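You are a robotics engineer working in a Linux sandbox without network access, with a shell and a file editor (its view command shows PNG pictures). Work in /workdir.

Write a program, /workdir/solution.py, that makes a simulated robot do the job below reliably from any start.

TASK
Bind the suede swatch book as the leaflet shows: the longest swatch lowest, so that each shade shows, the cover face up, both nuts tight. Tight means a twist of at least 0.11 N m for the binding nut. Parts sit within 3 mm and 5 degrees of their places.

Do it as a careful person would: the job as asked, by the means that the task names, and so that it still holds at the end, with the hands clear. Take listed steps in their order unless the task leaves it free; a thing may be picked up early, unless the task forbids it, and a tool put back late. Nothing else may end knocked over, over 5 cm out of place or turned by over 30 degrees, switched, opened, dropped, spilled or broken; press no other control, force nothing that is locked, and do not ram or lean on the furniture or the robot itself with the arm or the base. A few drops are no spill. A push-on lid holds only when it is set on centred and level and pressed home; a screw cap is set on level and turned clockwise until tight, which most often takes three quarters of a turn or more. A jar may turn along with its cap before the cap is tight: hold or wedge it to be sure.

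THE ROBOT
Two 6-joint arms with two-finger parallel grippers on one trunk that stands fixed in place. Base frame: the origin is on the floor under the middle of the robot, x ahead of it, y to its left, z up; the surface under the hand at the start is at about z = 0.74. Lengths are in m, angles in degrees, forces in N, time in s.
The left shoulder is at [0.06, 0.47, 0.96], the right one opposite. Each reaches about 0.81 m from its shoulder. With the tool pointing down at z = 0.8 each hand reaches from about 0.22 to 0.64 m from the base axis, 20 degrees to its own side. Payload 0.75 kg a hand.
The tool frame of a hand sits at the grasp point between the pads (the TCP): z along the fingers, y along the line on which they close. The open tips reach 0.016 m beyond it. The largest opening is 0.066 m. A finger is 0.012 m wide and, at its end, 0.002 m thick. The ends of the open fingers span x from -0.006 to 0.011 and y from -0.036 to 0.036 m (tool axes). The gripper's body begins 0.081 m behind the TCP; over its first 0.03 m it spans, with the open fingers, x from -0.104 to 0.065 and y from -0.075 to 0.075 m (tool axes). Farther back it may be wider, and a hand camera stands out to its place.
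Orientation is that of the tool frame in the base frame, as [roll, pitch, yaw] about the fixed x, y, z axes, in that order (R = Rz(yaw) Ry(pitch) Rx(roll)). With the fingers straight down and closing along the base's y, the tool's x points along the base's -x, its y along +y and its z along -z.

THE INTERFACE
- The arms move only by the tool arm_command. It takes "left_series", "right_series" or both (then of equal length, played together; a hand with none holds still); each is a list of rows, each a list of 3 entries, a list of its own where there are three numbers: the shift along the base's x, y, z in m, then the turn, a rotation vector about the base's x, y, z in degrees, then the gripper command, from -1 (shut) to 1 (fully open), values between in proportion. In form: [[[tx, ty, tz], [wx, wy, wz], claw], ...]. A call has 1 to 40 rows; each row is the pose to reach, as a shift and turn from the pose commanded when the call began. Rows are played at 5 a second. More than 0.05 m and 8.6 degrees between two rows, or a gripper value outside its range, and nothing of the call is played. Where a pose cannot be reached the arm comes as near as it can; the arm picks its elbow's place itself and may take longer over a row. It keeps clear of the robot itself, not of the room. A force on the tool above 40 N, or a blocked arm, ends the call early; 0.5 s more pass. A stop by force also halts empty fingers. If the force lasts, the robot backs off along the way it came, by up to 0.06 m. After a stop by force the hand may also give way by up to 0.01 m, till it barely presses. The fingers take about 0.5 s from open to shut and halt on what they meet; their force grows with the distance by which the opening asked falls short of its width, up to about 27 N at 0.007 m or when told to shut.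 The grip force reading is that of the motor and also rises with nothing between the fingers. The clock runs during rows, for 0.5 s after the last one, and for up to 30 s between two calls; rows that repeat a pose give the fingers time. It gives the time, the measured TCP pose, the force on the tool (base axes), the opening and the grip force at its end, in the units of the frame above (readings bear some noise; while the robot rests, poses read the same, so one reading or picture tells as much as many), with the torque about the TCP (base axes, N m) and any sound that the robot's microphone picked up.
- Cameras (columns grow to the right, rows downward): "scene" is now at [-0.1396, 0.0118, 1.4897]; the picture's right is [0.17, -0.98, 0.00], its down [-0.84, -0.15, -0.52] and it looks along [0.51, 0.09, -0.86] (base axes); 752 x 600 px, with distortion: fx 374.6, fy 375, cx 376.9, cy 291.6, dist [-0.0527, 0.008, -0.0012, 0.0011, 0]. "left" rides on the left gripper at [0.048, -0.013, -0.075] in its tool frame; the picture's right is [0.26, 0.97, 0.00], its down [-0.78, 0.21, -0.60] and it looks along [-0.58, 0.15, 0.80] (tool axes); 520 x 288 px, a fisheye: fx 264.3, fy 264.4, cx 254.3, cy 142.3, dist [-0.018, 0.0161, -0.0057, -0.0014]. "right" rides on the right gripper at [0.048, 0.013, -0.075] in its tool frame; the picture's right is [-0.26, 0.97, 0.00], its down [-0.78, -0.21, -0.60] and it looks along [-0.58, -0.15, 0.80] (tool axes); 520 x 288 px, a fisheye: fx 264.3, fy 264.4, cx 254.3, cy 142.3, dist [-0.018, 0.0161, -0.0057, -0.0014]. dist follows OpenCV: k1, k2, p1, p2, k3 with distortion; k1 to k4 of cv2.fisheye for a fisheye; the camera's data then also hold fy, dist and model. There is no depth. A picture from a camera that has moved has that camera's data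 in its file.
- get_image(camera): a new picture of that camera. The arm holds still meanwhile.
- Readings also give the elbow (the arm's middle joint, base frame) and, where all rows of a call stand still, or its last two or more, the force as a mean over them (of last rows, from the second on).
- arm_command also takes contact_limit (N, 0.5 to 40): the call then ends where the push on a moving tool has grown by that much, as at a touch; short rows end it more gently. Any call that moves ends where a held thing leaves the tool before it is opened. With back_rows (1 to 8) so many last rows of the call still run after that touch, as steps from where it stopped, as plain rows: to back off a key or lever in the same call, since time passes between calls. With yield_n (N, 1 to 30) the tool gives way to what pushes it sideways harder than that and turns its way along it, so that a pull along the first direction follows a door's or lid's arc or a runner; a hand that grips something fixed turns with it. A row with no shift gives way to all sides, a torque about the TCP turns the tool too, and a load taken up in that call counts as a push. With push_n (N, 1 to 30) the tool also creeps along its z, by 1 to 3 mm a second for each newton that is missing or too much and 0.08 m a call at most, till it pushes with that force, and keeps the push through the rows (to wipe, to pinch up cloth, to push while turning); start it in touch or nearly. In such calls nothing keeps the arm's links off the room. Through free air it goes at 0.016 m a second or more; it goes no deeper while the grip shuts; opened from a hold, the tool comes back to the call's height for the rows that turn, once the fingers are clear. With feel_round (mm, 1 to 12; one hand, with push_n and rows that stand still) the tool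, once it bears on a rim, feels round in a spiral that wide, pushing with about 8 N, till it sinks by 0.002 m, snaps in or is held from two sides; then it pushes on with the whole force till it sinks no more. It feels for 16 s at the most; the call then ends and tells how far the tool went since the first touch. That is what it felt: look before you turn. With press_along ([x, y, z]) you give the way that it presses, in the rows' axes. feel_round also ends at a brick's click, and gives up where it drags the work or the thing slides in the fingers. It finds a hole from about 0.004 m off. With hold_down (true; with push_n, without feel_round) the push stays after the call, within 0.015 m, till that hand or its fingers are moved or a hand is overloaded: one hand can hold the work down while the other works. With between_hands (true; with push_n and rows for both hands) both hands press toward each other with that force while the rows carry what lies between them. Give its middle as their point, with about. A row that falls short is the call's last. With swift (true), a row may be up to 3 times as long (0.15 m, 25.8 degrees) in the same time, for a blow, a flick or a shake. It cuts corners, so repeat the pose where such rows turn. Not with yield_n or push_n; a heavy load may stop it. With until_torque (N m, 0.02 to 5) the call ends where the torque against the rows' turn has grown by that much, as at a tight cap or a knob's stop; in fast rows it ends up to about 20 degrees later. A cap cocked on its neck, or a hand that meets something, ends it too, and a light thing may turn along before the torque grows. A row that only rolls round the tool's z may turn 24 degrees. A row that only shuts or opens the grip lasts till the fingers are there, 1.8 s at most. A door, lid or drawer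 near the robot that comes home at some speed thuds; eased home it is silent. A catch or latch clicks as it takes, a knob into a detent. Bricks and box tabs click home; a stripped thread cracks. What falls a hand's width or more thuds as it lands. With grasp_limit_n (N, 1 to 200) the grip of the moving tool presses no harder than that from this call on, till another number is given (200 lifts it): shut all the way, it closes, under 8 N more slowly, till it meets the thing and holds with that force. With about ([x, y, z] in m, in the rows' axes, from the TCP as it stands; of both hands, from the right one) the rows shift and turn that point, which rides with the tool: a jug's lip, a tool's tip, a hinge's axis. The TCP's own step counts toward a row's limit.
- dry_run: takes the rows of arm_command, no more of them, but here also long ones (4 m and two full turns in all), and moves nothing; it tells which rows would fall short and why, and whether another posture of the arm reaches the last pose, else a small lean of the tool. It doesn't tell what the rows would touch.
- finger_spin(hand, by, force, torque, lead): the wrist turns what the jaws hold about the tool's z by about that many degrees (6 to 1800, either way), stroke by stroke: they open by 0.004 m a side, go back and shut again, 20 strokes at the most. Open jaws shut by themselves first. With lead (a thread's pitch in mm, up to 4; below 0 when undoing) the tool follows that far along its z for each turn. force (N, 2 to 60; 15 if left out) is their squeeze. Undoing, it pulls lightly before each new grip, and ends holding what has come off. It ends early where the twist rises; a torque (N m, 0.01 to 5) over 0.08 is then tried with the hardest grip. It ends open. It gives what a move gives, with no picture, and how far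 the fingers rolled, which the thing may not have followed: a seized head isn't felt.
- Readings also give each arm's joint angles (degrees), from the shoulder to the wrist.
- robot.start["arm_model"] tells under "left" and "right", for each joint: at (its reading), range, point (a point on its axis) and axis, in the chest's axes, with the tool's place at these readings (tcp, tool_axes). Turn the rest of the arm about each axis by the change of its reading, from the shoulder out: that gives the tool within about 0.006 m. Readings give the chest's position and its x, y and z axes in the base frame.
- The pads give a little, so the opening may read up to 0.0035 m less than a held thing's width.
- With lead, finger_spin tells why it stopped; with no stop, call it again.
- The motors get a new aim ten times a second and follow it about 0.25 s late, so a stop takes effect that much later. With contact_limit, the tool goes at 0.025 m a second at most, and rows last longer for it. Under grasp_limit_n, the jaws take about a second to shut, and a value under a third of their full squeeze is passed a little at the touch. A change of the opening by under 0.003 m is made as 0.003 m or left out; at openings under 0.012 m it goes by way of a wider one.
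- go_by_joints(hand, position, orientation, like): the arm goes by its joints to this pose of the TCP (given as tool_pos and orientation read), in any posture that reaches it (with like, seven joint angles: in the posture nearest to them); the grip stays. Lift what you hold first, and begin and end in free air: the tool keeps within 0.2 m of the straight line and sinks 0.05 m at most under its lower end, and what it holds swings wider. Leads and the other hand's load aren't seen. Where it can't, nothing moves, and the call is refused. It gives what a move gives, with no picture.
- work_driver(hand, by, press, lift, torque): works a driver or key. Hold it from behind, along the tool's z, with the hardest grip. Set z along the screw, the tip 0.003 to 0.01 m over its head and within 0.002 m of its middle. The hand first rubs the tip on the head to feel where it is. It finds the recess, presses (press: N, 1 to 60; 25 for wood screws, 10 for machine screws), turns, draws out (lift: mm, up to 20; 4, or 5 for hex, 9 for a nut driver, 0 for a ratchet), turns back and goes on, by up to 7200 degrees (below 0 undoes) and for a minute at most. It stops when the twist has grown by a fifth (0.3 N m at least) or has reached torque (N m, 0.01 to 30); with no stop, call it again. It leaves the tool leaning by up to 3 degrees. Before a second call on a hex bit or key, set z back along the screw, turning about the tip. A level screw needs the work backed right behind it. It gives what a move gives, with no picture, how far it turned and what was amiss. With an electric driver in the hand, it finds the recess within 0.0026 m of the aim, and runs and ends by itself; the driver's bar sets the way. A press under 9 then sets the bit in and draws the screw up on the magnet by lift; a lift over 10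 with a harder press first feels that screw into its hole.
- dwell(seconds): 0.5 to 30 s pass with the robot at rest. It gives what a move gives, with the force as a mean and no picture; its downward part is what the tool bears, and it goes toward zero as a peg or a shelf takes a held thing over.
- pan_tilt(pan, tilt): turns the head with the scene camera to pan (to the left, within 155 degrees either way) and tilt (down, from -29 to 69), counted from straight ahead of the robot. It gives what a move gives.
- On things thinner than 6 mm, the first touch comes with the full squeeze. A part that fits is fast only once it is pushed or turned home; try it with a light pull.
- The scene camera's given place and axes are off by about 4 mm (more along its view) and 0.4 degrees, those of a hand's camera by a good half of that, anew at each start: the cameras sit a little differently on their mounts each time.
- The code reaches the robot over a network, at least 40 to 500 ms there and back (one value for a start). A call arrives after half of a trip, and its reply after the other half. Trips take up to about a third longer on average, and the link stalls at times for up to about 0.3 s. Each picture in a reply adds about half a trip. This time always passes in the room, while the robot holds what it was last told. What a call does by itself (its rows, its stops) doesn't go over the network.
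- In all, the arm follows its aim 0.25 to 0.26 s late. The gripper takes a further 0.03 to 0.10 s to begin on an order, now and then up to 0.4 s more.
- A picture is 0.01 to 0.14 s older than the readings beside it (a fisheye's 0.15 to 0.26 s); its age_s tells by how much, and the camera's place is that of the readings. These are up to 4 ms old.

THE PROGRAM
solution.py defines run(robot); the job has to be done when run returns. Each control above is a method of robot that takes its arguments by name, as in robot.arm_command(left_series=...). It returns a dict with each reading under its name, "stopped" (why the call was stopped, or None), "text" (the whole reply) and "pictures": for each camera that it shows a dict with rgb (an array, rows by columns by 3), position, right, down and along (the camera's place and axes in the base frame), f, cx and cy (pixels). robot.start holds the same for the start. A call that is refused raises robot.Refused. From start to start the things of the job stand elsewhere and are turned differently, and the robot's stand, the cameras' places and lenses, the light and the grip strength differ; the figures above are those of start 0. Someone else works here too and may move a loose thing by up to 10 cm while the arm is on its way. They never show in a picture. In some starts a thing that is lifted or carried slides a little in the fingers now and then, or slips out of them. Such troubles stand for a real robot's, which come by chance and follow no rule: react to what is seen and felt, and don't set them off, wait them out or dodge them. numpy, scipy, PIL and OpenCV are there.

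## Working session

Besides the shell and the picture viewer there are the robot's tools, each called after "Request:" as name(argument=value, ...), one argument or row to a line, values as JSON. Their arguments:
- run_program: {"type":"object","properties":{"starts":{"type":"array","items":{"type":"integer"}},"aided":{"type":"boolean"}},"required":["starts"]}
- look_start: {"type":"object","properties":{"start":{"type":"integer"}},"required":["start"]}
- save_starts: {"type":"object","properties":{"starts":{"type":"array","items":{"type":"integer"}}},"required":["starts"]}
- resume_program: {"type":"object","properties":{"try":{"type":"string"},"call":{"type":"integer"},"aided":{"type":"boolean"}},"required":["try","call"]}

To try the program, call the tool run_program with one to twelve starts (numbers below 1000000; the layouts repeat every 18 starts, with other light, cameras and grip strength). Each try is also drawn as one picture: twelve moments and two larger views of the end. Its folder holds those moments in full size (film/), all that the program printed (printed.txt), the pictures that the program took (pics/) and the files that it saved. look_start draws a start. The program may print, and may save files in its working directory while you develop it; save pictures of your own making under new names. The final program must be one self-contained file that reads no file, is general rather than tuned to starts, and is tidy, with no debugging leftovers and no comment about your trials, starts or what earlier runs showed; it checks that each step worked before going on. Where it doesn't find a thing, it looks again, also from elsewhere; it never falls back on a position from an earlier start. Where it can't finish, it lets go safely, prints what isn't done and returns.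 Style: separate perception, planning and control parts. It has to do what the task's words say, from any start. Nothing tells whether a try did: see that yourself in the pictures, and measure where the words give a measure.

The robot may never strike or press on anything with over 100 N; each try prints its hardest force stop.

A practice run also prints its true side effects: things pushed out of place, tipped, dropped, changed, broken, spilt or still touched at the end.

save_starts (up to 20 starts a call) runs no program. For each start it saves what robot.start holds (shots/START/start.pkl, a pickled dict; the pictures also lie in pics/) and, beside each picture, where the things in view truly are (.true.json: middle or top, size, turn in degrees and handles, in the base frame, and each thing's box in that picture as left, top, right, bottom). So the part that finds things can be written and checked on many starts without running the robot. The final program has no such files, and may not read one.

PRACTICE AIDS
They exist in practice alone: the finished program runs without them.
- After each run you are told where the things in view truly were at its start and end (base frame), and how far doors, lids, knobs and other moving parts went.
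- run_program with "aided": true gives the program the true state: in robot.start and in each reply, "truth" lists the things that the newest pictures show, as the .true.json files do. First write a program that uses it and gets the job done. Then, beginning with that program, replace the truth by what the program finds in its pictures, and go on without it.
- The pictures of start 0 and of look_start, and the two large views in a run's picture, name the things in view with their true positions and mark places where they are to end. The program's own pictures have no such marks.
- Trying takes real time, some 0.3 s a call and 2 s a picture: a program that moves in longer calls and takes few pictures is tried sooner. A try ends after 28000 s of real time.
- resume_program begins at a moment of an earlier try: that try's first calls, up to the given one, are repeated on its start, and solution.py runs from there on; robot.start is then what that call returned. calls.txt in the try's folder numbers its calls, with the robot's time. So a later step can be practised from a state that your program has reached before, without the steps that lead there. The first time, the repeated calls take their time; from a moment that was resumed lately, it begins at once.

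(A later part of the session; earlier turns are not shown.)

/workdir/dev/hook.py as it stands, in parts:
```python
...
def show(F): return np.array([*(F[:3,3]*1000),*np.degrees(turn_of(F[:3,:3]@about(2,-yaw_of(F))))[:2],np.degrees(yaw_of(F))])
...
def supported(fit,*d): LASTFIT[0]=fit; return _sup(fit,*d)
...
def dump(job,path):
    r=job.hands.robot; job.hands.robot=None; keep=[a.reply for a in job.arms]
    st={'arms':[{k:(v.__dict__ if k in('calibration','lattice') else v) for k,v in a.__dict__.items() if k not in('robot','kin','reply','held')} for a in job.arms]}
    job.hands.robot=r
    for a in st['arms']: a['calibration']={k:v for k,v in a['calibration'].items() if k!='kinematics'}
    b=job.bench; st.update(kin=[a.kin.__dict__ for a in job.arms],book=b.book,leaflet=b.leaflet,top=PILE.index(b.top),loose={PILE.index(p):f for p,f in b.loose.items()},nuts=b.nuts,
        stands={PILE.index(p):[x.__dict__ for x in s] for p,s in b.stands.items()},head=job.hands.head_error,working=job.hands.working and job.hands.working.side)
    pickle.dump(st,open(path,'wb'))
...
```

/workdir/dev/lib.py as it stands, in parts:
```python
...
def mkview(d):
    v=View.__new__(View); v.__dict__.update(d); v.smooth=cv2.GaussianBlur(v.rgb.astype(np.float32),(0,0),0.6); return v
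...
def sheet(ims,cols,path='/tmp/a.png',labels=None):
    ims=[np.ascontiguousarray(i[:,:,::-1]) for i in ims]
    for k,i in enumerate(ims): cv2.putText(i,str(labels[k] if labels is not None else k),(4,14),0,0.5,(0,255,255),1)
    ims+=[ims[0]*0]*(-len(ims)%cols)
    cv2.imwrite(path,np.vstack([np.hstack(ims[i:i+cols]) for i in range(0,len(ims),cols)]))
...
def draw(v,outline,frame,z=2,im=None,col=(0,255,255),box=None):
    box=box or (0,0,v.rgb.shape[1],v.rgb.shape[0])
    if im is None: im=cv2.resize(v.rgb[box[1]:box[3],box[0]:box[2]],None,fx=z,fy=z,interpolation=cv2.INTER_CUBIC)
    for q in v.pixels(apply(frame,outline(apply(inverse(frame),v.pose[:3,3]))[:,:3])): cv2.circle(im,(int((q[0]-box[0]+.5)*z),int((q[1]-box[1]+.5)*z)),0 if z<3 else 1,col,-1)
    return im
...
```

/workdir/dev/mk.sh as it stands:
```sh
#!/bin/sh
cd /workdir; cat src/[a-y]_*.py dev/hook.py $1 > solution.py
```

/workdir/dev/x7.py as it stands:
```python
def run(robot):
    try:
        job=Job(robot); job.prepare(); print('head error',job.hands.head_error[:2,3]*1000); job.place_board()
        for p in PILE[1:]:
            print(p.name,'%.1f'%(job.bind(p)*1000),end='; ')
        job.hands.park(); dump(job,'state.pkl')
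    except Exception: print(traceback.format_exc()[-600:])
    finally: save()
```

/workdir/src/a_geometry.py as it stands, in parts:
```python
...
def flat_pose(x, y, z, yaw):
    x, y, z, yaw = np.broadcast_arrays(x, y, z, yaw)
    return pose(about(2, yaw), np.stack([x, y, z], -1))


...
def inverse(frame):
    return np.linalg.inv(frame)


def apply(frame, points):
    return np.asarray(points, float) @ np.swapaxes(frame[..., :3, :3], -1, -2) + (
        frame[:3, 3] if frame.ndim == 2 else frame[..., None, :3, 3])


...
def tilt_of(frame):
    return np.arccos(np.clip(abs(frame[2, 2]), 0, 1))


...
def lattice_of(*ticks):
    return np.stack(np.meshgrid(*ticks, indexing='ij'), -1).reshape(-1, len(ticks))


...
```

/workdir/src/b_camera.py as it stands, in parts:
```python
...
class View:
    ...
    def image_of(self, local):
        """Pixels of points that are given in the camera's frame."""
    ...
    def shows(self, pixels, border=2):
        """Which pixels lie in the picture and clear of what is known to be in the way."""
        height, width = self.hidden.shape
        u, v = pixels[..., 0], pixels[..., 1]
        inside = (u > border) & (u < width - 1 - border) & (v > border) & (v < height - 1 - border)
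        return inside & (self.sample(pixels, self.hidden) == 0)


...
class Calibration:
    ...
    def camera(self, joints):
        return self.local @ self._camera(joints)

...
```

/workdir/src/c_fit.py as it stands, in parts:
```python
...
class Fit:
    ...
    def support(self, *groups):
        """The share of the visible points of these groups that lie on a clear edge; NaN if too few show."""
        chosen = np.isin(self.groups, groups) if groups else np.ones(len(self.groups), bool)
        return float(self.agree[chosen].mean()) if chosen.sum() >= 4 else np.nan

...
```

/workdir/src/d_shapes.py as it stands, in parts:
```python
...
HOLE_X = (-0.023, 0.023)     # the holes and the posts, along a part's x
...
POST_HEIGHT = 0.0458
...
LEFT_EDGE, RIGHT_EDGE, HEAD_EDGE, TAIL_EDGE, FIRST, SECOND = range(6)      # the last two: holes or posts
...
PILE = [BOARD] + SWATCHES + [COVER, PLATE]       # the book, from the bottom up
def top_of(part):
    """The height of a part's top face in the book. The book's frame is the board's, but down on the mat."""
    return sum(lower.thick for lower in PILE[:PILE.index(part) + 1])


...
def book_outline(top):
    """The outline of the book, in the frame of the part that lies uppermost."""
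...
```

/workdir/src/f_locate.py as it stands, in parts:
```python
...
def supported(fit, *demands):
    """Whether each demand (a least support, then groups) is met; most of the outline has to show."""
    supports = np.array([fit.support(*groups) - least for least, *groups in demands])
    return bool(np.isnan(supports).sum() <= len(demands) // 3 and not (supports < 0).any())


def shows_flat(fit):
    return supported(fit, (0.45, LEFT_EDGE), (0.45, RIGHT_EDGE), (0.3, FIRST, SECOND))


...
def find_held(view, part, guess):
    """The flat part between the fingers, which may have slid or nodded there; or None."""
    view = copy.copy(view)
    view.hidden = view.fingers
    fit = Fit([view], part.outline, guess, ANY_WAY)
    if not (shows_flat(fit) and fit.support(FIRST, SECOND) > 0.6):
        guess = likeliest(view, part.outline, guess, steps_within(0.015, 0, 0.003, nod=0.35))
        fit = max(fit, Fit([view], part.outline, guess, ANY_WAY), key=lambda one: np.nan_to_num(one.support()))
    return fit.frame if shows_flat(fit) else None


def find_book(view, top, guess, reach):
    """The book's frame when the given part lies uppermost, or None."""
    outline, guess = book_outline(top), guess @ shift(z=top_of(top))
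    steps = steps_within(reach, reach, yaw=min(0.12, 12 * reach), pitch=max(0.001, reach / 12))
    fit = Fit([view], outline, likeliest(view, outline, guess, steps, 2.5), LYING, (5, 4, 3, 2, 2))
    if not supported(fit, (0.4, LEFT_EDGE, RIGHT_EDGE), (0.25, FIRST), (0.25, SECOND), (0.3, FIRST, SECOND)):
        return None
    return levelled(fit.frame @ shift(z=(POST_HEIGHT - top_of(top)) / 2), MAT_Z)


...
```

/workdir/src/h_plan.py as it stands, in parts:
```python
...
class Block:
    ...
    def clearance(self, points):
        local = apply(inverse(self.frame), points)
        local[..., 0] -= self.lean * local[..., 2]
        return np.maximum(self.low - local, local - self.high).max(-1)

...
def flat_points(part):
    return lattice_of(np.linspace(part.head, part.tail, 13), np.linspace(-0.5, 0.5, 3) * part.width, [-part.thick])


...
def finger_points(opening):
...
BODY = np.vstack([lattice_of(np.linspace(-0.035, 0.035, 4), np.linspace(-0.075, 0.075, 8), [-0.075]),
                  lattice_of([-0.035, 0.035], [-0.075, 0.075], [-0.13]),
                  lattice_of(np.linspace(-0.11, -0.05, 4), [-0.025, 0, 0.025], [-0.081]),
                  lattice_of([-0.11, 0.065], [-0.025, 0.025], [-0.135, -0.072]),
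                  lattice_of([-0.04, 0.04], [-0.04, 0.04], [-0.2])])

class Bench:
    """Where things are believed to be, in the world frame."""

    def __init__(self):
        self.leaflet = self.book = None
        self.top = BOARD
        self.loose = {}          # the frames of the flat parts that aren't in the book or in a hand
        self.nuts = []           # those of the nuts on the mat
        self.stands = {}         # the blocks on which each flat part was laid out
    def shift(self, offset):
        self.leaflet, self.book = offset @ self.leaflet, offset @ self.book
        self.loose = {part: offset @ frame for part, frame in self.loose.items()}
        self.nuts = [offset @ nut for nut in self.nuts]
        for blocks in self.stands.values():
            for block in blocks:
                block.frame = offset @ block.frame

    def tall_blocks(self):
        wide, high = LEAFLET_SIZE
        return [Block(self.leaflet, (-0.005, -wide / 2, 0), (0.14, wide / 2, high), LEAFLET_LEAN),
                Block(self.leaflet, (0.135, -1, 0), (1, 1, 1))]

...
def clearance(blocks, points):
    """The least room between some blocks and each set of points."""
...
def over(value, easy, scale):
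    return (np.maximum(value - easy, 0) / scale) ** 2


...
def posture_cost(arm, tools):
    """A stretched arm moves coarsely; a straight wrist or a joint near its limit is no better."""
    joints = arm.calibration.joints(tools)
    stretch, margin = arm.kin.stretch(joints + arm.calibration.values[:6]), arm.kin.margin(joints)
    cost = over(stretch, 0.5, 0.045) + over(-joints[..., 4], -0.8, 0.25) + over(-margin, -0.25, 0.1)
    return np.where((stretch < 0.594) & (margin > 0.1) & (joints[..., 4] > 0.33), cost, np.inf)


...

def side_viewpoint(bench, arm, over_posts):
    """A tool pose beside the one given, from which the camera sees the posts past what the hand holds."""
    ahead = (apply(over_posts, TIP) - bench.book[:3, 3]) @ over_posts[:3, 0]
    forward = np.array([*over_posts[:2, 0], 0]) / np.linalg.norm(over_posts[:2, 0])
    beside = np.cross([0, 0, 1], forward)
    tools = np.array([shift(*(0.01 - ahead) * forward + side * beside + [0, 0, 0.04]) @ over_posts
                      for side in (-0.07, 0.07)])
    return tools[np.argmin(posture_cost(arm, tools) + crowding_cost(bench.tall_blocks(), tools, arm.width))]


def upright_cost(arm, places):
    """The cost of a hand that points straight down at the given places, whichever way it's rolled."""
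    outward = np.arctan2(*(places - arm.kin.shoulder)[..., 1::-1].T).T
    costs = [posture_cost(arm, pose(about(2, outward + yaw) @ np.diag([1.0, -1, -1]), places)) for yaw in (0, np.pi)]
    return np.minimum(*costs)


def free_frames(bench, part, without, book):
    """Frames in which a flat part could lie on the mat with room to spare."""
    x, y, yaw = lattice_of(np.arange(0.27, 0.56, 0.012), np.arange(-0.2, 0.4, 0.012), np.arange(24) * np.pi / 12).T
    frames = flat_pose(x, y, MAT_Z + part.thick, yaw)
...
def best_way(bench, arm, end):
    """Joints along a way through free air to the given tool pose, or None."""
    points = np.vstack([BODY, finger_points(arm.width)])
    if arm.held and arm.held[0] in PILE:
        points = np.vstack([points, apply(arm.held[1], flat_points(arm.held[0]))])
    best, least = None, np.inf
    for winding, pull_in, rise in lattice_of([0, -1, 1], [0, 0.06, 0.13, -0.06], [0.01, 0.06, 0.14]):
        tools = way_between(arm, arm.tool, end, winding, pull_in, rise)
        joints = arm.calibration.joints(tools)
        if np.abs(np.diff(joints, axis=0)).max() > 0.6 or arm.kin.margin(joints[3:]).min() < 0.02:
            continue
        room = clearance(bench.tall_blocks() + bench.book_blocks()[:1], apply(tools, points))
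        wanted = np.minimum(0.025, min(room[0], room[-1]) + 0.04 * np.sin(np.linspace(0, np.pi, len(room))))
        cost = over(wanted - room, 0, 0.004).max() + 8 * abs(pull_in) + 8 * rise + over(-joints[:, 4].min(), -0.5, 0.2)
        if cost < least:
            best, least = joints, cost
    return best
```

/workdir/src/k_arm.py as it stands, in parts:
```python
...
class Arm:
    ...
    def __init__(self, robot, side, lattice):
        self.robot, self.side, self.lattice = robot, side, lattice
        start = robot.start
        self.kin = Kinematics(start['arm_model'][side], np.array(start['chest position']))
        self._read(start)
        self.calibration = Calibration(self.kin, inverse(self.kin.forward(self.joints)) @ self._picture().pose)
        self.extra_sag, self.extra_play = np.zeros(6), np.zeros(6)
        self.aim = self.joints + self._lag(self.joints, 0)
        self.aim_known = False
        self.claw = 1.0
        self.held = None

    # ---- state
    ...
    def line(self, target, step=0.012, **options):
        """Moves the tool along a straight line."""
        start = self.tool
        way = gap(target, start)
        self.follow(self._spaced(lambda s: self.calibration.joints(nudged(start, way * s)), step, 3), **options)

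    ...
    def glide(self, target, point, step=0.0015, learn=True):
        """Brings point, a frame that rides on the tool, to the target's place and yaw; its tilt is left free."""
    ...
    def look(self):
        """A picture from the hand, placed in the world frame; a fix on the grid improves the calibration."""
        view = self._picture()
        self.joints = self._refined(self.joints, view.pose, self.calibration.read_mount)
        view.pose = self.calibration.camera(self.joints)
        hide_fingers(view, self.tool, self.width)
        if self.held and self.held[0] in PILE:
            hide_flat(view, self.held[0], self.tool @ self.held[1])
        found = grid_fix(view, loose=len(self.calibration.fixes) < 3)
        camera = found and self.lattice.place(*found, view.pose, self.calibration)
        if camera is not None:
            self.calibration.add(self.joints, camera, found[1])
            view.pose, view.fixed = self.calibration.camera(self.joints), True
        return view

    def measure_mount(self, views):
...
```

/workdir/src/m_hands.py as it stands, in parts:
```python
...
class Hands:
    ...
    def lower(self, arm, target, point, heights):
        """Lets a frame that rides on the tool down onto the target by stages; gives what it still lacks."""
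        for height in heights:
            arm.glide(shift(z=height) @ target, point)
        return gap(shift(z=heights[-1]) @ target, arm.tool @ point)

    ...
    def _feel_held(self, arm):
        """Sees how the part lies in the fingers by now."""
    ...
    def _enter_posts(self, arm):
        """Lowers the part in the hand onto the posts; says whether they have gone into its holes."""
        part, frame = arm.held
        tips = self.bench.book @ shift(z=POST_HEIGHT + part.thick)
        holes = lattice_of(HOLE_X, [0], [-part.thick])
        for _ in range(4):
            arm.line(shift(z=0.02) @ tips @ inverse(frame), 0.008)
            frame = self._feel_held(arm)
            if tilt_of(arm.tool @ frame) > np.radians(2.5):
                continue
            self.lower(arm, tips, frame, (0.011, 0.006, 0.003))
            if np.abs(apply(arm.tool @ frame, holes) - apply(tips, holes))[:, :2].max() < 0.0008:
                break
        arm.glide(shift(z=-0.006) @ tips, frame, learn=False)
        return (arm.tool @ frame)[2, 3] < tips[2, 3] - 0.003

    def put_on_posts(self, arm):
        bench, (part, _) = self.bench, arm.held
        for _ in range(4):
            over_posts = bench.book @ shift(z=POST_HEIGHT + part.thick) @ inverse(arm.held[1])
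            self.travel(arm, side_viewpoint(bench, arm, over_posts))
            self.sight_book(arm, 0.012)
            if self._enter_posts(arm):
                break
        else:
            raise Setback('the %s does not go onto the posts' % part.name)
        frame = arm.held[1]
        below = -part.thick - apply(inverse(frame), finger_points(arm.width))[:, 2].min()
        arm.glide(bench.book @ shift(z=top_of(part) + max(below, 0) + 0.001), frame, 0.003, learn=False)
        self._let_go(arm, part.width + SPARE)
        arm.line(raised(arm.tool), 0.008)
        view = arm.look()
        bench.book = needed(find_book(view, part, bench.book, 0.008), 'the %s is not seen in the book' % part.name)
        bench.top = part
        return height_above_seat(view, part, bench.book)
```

```bash
cd /workdir; tail -22 runs/020_start3/trace.txt; echo; grep -c . runs/020_start14/trace.txt; grep -n -A14 "^_enter_posts" runs/020_start14/trace.txt | grep -v "take_flat" | cut -d- -f2- | cut -c1-110 | tail -75
```

```text
calibrate right t=4 stretch 0.348
calibrate left t=2 stretch 0.347
  find_book v8 back board [10.6 -4.4 -0.0  0.0 -0.0  0.3] 0.95 0.95 0.95 nan 0.67 0.62
take_flat right brown swatch t=34 stretch 0.346
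  find_flat v9 brown swatch [-1.5  0.4 -0.6  0.1 -0.2  0.1] 0.70 0.83 0.97 0.96 0.50 0.56
  find_flat v10 brown swatch [-0.0 -0.0  0.1 -0.0 -0.0  0.0] 0.63 0.77 0.97 nan 0.51 0.70
    glide z23.0 [-0.5  0.9  0.6  0.0  0.0 -0.1] F [-0.3  0.5  2.6]
    glide z18.0 [-0.2 -0.3 -0.1 -0.2 -0.1 -0.0] F [-2.8 -2.1  3.0]
    glide z14.0 [ 0.2 -0.3  0.1 -0.3 -0.1 -0.0] F [-2.5 -2.5  3.2]
  find_held v11 brown swatch [-0.0 -0.6  1.9  0.6 -0.3 -0.5] 0.54 0.69 0.96 nan 0.62 0.62
put_on_posts right t=89 stretch 0.506
  find_book v12 back board [-0.0  0.2  0.0  0.0  0.0  0.2] 0.96 0.86 0.83 nan 0.70 nan
_enter_posts right t=94 stretch 0.517
  find_held v13 brown swatch [ 0.1 -0.1 -0.7 -1.8  0.4  0.0] 0.96 0.98 0.98 nan 0.64 0.73
    glide z60.3 [-1.3  0.8  4.5 -1.3  0.5  0.1] F [0.9 0.3 2.5]
    glide z55.3 [ 0.3  0.0 -0.2 -1.6  0.1  0.1] F [0.6 0.8 2.4]
    glide z52.3 [-0.1  0.3  2.4 -1.5  0.2  0.0] F [0.2 1.1 2.0]
    glide z43.3 [ 1.2 -0.9 -1.4 -1.8 -0.3  0.2] F [-5.9 -7.9  3.2]
 -> _enter_posts True
    glide z14.4 [ 1.4 -1.1  1.3 -1.7 -0.1  0.1] F [-4.5 -5.7  4.0]
  find_book v14 brown swatch NONE 0.91 0.90 0.87 0.91 0.51 0.23
 ! put_on_posts Setback('the brown swatch is not seen in the book')

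208
    glide z43.3 [-0.2 -0.1 -0.4 -0.6  0.3  0.2] F [-2.6  2.0  1.3]
 -> _enter_posts True
    glide z22.8 [-0.4  1.5  2.7 -0.3 -0.4  0.6] F [-3.6  3.0  4.7]
  find_book v40 beige swatch [-0.5  2.6  0.0  0.0  0.0  1.2] 0.55 0.50 0.38 nan 0.73 0.42
 -> put_on_posts 2.8595475234372003e-06
-
117:_enter_posts left t=367 stretch 0.463
  find_held v45 green swatch [ 0.1  0.0 -0.2 -0.1 -0.0 -0.0] 0.97 0.95 nan 0.96 nan 0.53
    glide z60.3 [ 0.2  1.7  2.5  0.2 -0.3 -0.2] F [-0.5  0.2  1.7]
    glide z55.3 [ 0.4  2.2  2.3  0.3 -0.3 -0.1] F [ 0.4 -0.6  2.1]
    glide z52.3 [ 0.7  0.5 -0.5 -0.3 -0.4 -0.0] F [-1.0  2.1  1.1]
  find_held v46 green swatch [ 0.2 -0.0  0.0  0.1  0.1  0.0] 0.97 0.96 nan 0.97 nan 0.33
    glide z60.3 [ 0.8 -0.5  0.0 -0.3  0.3 -0.3] F [-1.8  3.2  1.8]
    glide z55.3 [ 0.8 -0.1 -0.6 -0.3  0.3 -0.3] F [-2.2  3.5  1.7]
    glide z52.3 [ 1.0  0.9  0.6 -0.1  0.2 -0.4] F [-0.6  0.4  2.7]
  find_held v47 green swatch [-0.1  0.0 -0.1 -0.0 -0.1 -0.0] 0.97 0.95 nan 0.97 nan 0.40
    glide z60.3 [ 0.6  0.4  0.7  0.0 -0.5  0.2] F [-0.1  0.3  2.4]
    glide z55.3 [ 0.1 -0.5 -1.3 -0.5 -0.4 -0.0] F [-2.0  3.4  1.7]
    glide z52.3 [ 0.4 -0.4 -0.7 -0.5 -0.4 -0.1] F [-1.7  3.8  0.5]
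    glide z43.3 [ 0.8  0.2  0.0 -0.5 -0.5 -0.2] F [-2.3  3.3  2.3]
 -> _enter_posts True
-
152:_enter_posts right t=457 stretch 0.567
  find_held v55 blue swatch [ 0.2  0.0 -0.1 -0.1  0.3 -0.0] 0.96 0.97 nan 0.95 nan 0.60
    glide z60.3 [ 0.2 -0.8 -0.3 -0.5 -0.5 -0.2] F [-2.2 -2.0  2.2]
    glide z55.3 [-1.1 -0.3  1.3 -0.3 -0.2 -0.0] F [ 0.5 -0.5  2.1]
    glide z52.3 [ 0.4  0.2 -1.3 -0.1 -0.7  0.0] F [-1.1 -2.9  2.1]
    glide z43.3 [ 1.0  0.3 -0.0 -0.1 -0.8 -0.2] F [-1.7 -2.3  2.1]
 -> _enter_posts True
    glide z30.1 [ 0.6 -0.4  0.8 -0.2 -0.8 -0.1] F [-0.2 -0.2  2.9]
  find_book v56 blue swatch [ 1.1  1.2  0.0  0.0  0.0 -0.2] 0.91 0.95 0.96 0.79 0.57 0.57
 -> put_on_posts 0.0005177334455044313
  find_flat v57 grey swatch [ 1.9 -4.2  0.2  0.0  0.0 -0.2] 0.62 0.55 0.42 nan 0.73 0.80
  find_flat v58 grey swatch [ 0.1 -0.0 -0.1  0.1 -0.1 -0.1] 0.57 0.57 0.45 nan 0.63 0.66
    glide z23.6 [ 0.4 -1.1 -1.4 -0.9 -0.2  0.3] F [-3.8  0.0  2.4]
    glide z18.6 [ 0.8 -0.9 -0.6 -0.7 -0.3 -0.3] F [-4.7 -1.2  2.6]
-
171:_enter_posts left t=509 stretch 0.461
  find_held v61 grey swatch [ 0.0  0.1 -0.2 -0.2  0.0  0.1] 0.85 0.93 0.92 nan 0.72 0.60
    glide z60.3 [ 0.7  1.1  0.8  0.2 -0.2  0.0] F [ 0.6 -0.6  1.4]
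    glide z55.3 [ 0.2  0.2  0.8 -0.1 -0.1 -0.1] F [-1.5  1.6  1.8]
    glide z52.3 [-0.1  0.7  0.7 -0.1 -0.0  0.1] F [-1.0  0.4  2.3]
    glide z43.3 [-0.2  1.1  5.0 -0.2 -0.3  0.0] F [-7.3  5.8  7.7]
 -> _enter_posts False
  find_book v62 blue swatch [0.5 0.7 0.0 0.0 0.0 0.5] 0.95 0.13 nan nan nan 0.42
179:_enter_posts left t=524 stretch 0.462
  find_held v63 grey swatch [-0.1 -0.0  0.1  0.1  0.5  0.0] 0.84 0.92 0.93 nan 0.67 0.61
    glide z60.3 [ 0.4 -0.5 -0.3 -0.4  0.4 -0.1] F [-0.7  1.3  2.1]
    glide z55.3 [ 0.4 -0.1  0.0 -0.3  0.4 -0.1] F [-1.6  1.2  1.8]
    glide z52.3 [ 0.0 -1.5 -1.3 -0.8  0.5 -0.2] F [-5.6  5.5  1.6]
  find_held v64 grey swatch [ 0.0 -0.0 -0.0  0.0  0.0 -0.0] 0.87 0.93 0.93 nan 0.69 0.60
    glide z60.3 [ 0.2 -1.1 -0.4 -0.4 -0.0 -0.0] F [-3.1  2.7  2.0]
    glide z55.3 [ 0.2 -0.5  0.6 -0.3 -0.0 -0.1] F [-1.9  2.8  2.1]
    glide z52.3 [ 0.3 -0.0  0.7 -0.2  0.0 -0.1] F [-1.5  1.8  2.5]
    glide z43.3 [ 0.2  0.5  5.1 -0.1 -0.2 -0.2] F [-4.0  4.9  7.4]
 -> _enter_posts False
  find_book v65 blue swatch [-0.0  0.3  0.0  0.0  0.0 -0.1] 0.95 0.27 nan nan nan 0.40
191:_enter_posts left t=547 stretch 0.462
  find_held v66 grey swatch [ 0.0  0.0  0.0 -0.0 -0.1  0.0] 0.88 0.92 0.93 nan 0.75 0.58
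    glide z60.3 [ 0.3 -0.6 -0.1  0.0 -0.2  0.1] F [-2.4  2.2  3.1]
    glide z55.3 [ 0.4 -1.0 -1.0 -0.2 -0.2  0.0] F [-3.4  3.9  1.8]
    glide z52.3 [ 0.3 -0.7 -0.2 -0.1 -0.2 -0.0] F [-3.8  2.8  1.6]
    glide z43.3 [-0.0  0.9  5.4  0.3 -0.2 -0.0] F [-4.7  3.8  7.3]
 -> _enter_posts False
  find_book v67 blue swatch [ 0.0  0.3  0.0  0.0  0.0 -0.1] 0.95 0.28 nan nan nan 0.37
199:_enter_posts left t=562 stretch 0.463
  find_held v68 grey swatch [ 0.0  0.0 -0.0 -0.1  0.1 -0.0] 0.85 0.93 0.94 nan 0.69 0.61
    glide z60.3 [ 0.7  2.0  1.1  0.5 -0.2  0.1] F [-1.1  0.8  2.0]
    glide z55.3 [ 0.2  0.2 -0.7 -0.1 -0.1  0.0] F [-3.5  4.2  1.8]
    glide z52.3 [ 0.2 -0.7 -0.2 -0.3 -0.0 -0.1] F [-3.2  3.1  2.4]
    glide z43.3 [-0.4 -0.3  0.1 -0.3  0.1 -0.1] F [-2.9  3.0  1.6]
 -> _enter_posts True
    glide z33.4 [-0.7  0.9  8.6  0.0 -0.3 -0.1] F [-5.6  6.7 11.8]
  find_book v69 grey swatch NONE 0.30 0.02 0.03 nan 0.46 0.42
 ! put_on_posts Setback('the grey swatch is not seen in the book')
```

```bash
cd /workdir/dev; cat > fv.py <<'E'
from lib import *
# fv.py rundir cols z idx... : views with what was found in them
d=sorted(glob.glob('/workdir/runs/%s*/log.pkl'%sys.argv[1]))[-1]; L=pickle.load(open(d,'rb')); V={e[2]['n']:mkview(e[2]) for e in L if e[0]=='view'}
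P={p.name:p for p in PILE}; ims=[]; z=float(sys.argv[3]); idx=[int(x) for x in sys.argv[4:]]
for i in idx:
    im=cv2.resize(V[i].rgb,None,fx=z,fy=z,interpolation=cv2.INTER_CUBIC)
    for e in L:
        if e[0]=='find' and e[2]==i:
            g=[x for x in e[3] if isinstance(x,np.ndarray)][0]; F=g if e[4] is None else e[4]
            if e[1]=='find_nut': o=nut_outline
            elif e[1]=='find_book': o=book_outline(P[e[3][0]]); F=F@shift(z=top_of(P[e[3][0]]))
            else: o=P[e[3][0]].outline
            draw(V[i],o,F,z=z,im=im,col=(255,0,255) if e[4] is None else (0,255,255))
    ims.append(im)
sheet(ims,int(sys.argv[2]),labels=idx)
E
python fv.py 020_start14 3 1 56 60 61 62 63 65 67 68 69; cp /tmp/a.png /tmp/b.png; python fv.py 020_start3 2 1.5 12 14;  sed -n 165,171p ../runs/020_start14/trace.txt
```

```text
    glide z23.6 [ 0.4 -1.1 -1.4 -0.9 -0.2  0.3] F [-3.8  0.0  2.4]
    glide z18.6 [ 0.8 -0.9 -0.6 -0.7 -0.3 -0.3] F [-4.7 -1.2  2.6]
    glide z14.6 [ 0.2  0.3  0.6 -0.4 -0.1 -0.0] F [-3.8  0.8  1.6]
  find_held v59 grey swatch [ 0.3 -0.0  0.9  0.1  0.1 -0.2] 0.55 0.64 0.57 nan 0.72 0.58
put_on_posts left t=503 stretch 0.389
  find_book v60 blue swatch [-0.7 -0.1  0.0  0.0  0.0 -0.8] 0.88 0.15 nan nan nan 0.61
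_enter_posts left t=509 stretch 0.461
```

View /tmp/b.png

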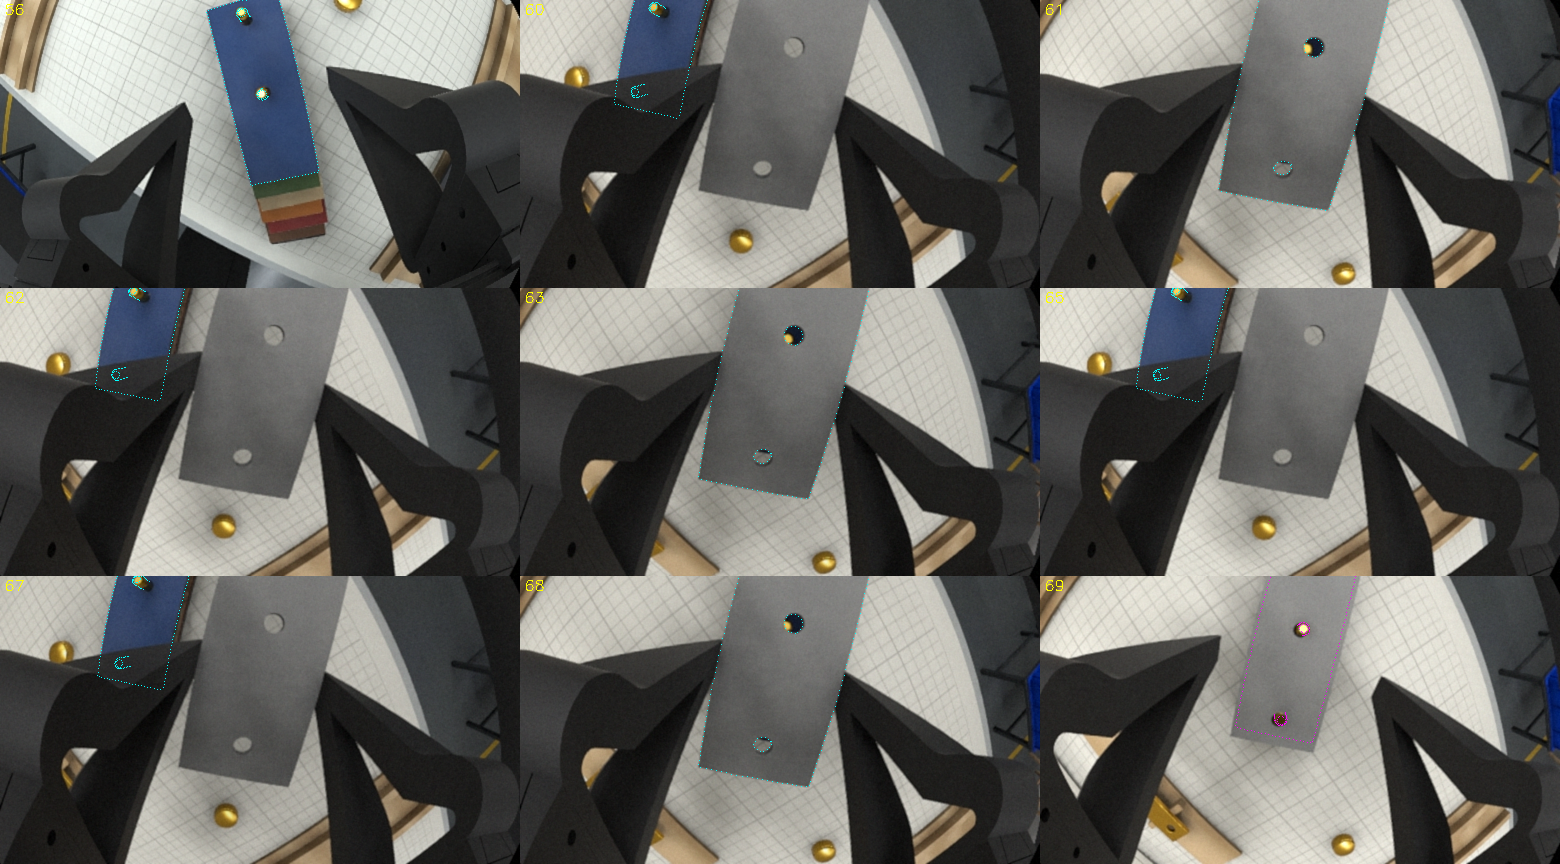

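View /tmp/a.png

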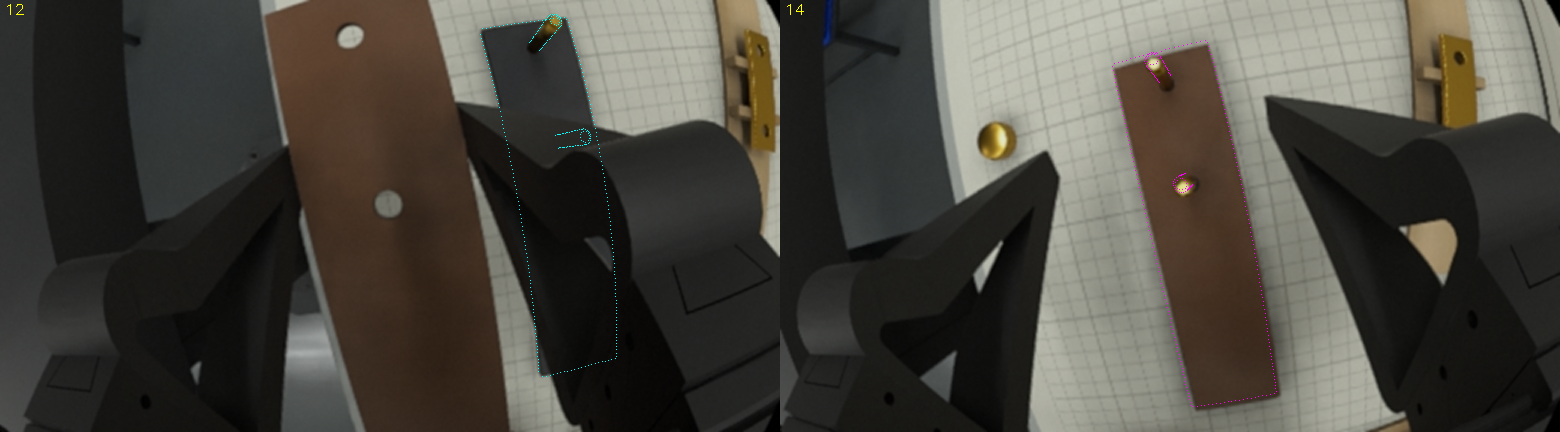

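```bash
cd /workdir && python - <<'E'
s=open('src/h_plan.py').read()
a=s.index("def side_viewpoint"); b=s.index("def upright_cost")
s=s[:a]+'''def side_viewpoint(bench, arm, over_posts):
    """A tool pose near the one given, from which the camera sees both posts past the fingers and their load."""
    x, y, z, yaw = lattice_of(np.arange(-0.075, 0.076, 0.015), np.arange(-0.105, 0.106, 0.015), [0.03, 0.05, 0.07],
                              np.radians([0, -30, 30, -60, 60])).T
    tools = bench.book @ flat_pose(x, y, z, yaw) @ inverse(bench.book) @ over_posts
    into_camera = inverse(tools @ arm.calibration.mount) @ bench.book
    low = top_of(bench.top)

    def hidden(points):
        return 1 - arm.last_view.shows(arm.last_view.image_of(apply(into_camera, points)), 5).mean(1)
    around_posts = lattice_of([-0.031, -0.015, 0.015, 0.031], [-0.008, 0.008], [(low + POST_HEIGHT) / 2, POST_HEIGHT])
    edges = lattice_of(np.linspace(-0.04, 0.05, 7), [-0.026, 0.026], [low])
    cost = (30 * hidden(around_posts) + 6 * hidden(edges) + (x ** 2 + y ** 2 + z ** 2) / 0.1 ** 2 + yaw ** 2
            + 0.3 * posture_cost(arm, tools))
    best = np.argsort(cost)[:200]
    room = clearance(bench.tall_blocks(), apply(tools[best], hand_points(arm)))
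    return tools[best[np.argmin(cost[best] + over(-room, -0.025, 0.005))]]


'''+s[b:]
s=s.replace('''    points = np.vstack([BODY, finger_points(arm.width)])
    if arm.held and arm.held[0] in PILE:
        points = np.vstack([points, apply(arm.held[1], flat_points(arm.held[0]))])
    best, least = None, np.inf
''','''    points, best, least = hand_points(arm), None, np.inf
''')
s=s.replace('''class Bench:''','''def hand_points(arm):
    """Points all over the hand and the flat part that it may hold, in the tool's frame."""
    load = [apply(arm.held[1], flat_points(arm.held[0]))] if arm.held and arm.held[0] in PILE else []
    return np.vstack([BODY, finger_points(arm.width)] + load)


class Bench:''')
open('src/h_plan.py','w').write(s)
s=open('src/k_arm.py').read()
s=s.replace("        self.held = None\n","        self.held = None         # or a thing and its frame in the tool's\n        self.last_view = None\n",1)
s=s.replace("            view.pose, view.fixed = self.calibration.camera(self.joints), True\n","            view.pose, view.fixed = self.calibration.camera(self.joints), True\n        self.last_view = view\n")
open('src/k_arm.py','w').write(s)
s=open('src/f_locate.py').read()
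s=s.replace("    if not supported(fit, (0.4, LEFT_EDGE, RIGHT_EDGE), (0.25, FIRST), (0.25, SECOND), (0.3, FIRST, SECOND)):","    if not supported(fit, (0.35, LEFT_EDGE, RIGHT_EDGE), (0.15, FIRST), (0.15, SECOND), (0.27, FIRST, SECOND)):")
s=s.replace('''    """Whether each demand (a least support, then groups) is met; most of the outline has to show."""
    supports = np.array([fit.support(*groups) - least for least, *groups in demands])
    return bool(np.isnan(supports).sum() <= len(demands) // 3 and not (supports < 0).any())
''','''    """Whether each demand, a least support and then its groups, is met."""
    return all(fit.support(*groups) >= least for least, *groups in demands)
''')
s=s.replace("(0.45, LEFT_EDGE), (0.45, RIGHT_EDGE), (0.3, FIRST, SECOND))","(0.3, LEFT_EDGE), (0.3, RIGHT_EDGE), (0.45, LEFT_EDGE, RIGHT_EDGE), (0.25, FIRST, SECOND))")
s=s.replace("fit.support(FIRST, SECOND) > 0.6)","fit.support(FIRST, SECOND) > 0.45)")
open('src/f_locate.py','w').write(s)
s=open('src/m_hands.py').read()
a=s.index("        holes = lattice_of(HOLE_X, [0], [-part.thick])"); b=s.index("    def put_on_posts")
s=s[:a]+'''        holes = lattice_of(HOLE_X, [0], [-part.thick])

        def off_tips():
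            return apply(arm.tool @ arm.held[1], holes) - apply(tips, holes)
        arm.line(shift(z=0.02) @ tips @ inverse(frame), 0.008)
        frame = self._feel_held(arm)
        for attempt in range(6):
            if attempt or tilt_of(arm.tool @ frame) > np.radians(2):
                arm.line(shift(z=0.02) @ tips @ inverse(frame), 0.005)
            self.lower(arm, tips, frame, (0.011, 0.006, 0.003))
            if np.linalg.norm(off_tips()[:, :2], axis=1).max() < 0.0008 + 0.0001 * attempt:
                break
        arm.glide(shift(z=-0.006) @ tips, frame, learn=False)
        self._feel_held(arm)
        return off_tips()[:, 2].max() < -0.0025

'''+s[b:]
open('src/m_hands.py','w').write(s)
s=open('dev/hook.py').read()
s=s.replace("'reply','held')}","'reply','held','last_view')}")
open('dev/hook.py','w').write(s)
E
dev/mk.sh dev/x7.py; python -c "import solution"
```

```text
(no output)
```

Request:
run_program(
  starts=[3,14],
  aided=true,
)

```text
start 3: the program ran to its end; ended at 558 s after 307 calls; force stops 0; side effects: none; picture: runs/021_start3/film.png
truly, at the start (base frame, m): back board middle [0.382, 0.05, 0.763], turned -90.0 degrees; brown swatch middle [0.477, -0.129, 0.758], turned -85.0 degrees; red swatch middle [0.393, 0.288, 0.758], turned -92.0 degrees; orange swatch middle [0.327, -0.143, 0.758], turned -85.0 degrees; beige swatch middle [0.543, 0.284, 0.758], turned -92.0 degrees; green swatch middle [0.318, 0.29, 0.758], turned -92.0 degrees; blue swatch middle [0.552, -0.122, 0.758], turned -85.0 degrees; grey swatch middle [0.468, 0.286, 0.758], turned -92.0 degrees; front cover middle [0.402, -0.136, 0.758], turned -85.0 degrees; binding plate middle [0.52, 0.091, 0.757], turned -103.0 degrees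; binding nut middle [0.396, 0.402, 0.746], turned 162.0 degrees; binding nut middle [0.29, 0.12, 0.746], turned -153.0 degrees; swatch rack middle [0.44, -0.133, 0.748], turned -85.0 degrees; swatch rack middle [0.43, 0.287, 0.748], turned -92.0 degrees; plate rest middle [0.52, 0.091, 0.747], turned -103.0 degrees; swatch book leaflet middle [0.672, 0.062, 0.885], turned -91.0 degrees
truly, at the end (base frame, m): back board middle [0.388, 0.046, 0.763], turned -91.0 degrees; brown swatch middle [0.388, 0.048, 0.748], turned -91.0 degrees; red swatch middle [0.389, 0.054, 0.751], turned -91.0 degrees; orange swatch middle [0.388, 0.06, 0.754], turned -91.0 degrees; beige swatch middle [0.388, 0.067, 0.758], turned -91.0 degrees; green swatch middle [0.388, 0.072, 0.761], turned -91.0 degrees; blue swatch middle [0.389, 0.079, 0.765], turned -91.0 degrees; grey swatch middle [0.389, 0.084, 0.768], turned -91.0 degrees; front cover middle [0.389, 0.09, 0.771], turned -91.0 degrees; binding plate middle [0.389, 0.099, 0.775], turned -91.0 degrees; binding nut middle [0.396, 0.402, 0.746], turned 162.0 degrees; binding nut middle [0.29, 0.12, 0.746], turned -153.0 degrees; brass letter middle [0.392, 0.502, 0.763], turned -90.0 degrees; brass type middle [0.392, 0.554, 0.763], turned -90.0 degrees; brass type middle [0.392, 0.606, 0.763], turned -90.0 degrees; knurled nut middle [0.448, 0.502, 0.754], turned 90.0 degrees
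head error [ -4.1 -10.8]
brown swatch 0.8; red swatch 2.9; orange swatch 3.2; beige swatch -0.2; green swatch 0.8; blue swatch 0.3; grey swatch 0.9; front cover -0.2; binding plate 3.0;

start 14: the program ran to its end; ended at 141 s after 64 calls; force stops 0; side effects: sb brown is still touched; picture: runs/021_start14/film.png
truly, at the start (base frame, m): back board middle [0.366, 0.118, 0.763], turned 132.0 degrees; brown swatch middle [0.476, -0.122, 0.758], turned -85.0 degrees; red swatch middle [0.373, 0.334, 0.758], turned -85.0 degrees; orange swatch middle [0.327, -0.136, 0.758], turned -85.0 degrees; beige swatch middle [0.523, 0.347, 0.758], turned -85.0 degrees; green swatch middle [0.299, 0.327, 0.758], turned -85.0 degrees; blue swatch middle [0.551, -0.115, 0.758], turned -85.0 degrees; grey swatch middle [0.448, 0.34, 0.758], turned -85.0 degrees; front cover middle [0.401, -0.129, 0.758], turned -85.0 degrees; binding plate middle [0.539, 0.101, 0.757], turned -90.0 degrees; binding nut middle [0.443, 0.23, 0.746], turned 105.0 degrees; binding nut middle [0.47, 0.049, 0.746], turned 177.0 degrees; swatch rack middle [0.439, -0.126, 0.748], turned -85.0 degrees; plate rest middle [0.539, 0.101, 0.747], turned -90.0 degrees; swatch rack middle [0.411, 0.337, 0.748], turned -85.0 degrees; swatch book leaflet middle [0.674, 0.105, 0.885], turned -89.0 degrees
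truly, at the end (base frame, m): back board middle [0.352, 0.05, 0.763], turned -135.0 degrees; brown swatch middle [0.387, 0.024, 0.81], turned -123.0 degrees; red swatch middle [0.373, 0.334, 0.758], turned -85.0 degrees; orange swatch middle [0.327, -0.136, 0.758], turned -85.0 degrees; beige swatch middle [0.523, 0.347, 0.758], turned -85.0 degrees; green swatch middle [0.299, 0.327, 0.758], turned -85.0 degrees; blue swatch middle [0.551, -0.115, 0.758], turned -85.0 degrees; grey swatch middle [0.448, 0.34, 0.758], turned -85.0 degrees; front cover middle [0.401, -0.129, 0.758], turned -85.0 degrees; binding plate middle [0.539, 0.101, 0.757], turned -90.0 degrees; binding nut middle [0.443, 0.23, 0.746], turned 105.0 degrees; binding nut middle [0.47, 0.049, 0.746], turned 177.0 degrees; plate rest middle [0.539, 0.101, 0.747], turned -90.0 degrees; swatch rack middle [0.439, -0.126, 0.748], turned -85.0 degrees; swatch book leaflet middle [0.674, 0.105, 0.885], turned -89.0 degrees; swatch rack middle [0.411, 0.337, 0.748], turned -85.0 degrees
head error [9.7 4.2]
^^^^^^^^^
  File "solution.py", line 1355, in follow
    self._play(aims + aims[-1:], **options)
    ~~~~~~~~~~^^^^^^^^^^^^^^^^^^^^^^^^^^^^^
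  File "solution.py", line 1332, in _play
    self._read(self.robot.arm_command(**{self.side + '_series': rows}, **options))
               ~~~~~~~~~~~~~~~~~~~~~~^^^^^^^^^^^^^^^^^^^^^^^^^^^^^^^^^^^^^^^^^^^^
           ~~~~~~~~~~~~^^
Refused: row 1 steps farther than a row can; nothing moved
```

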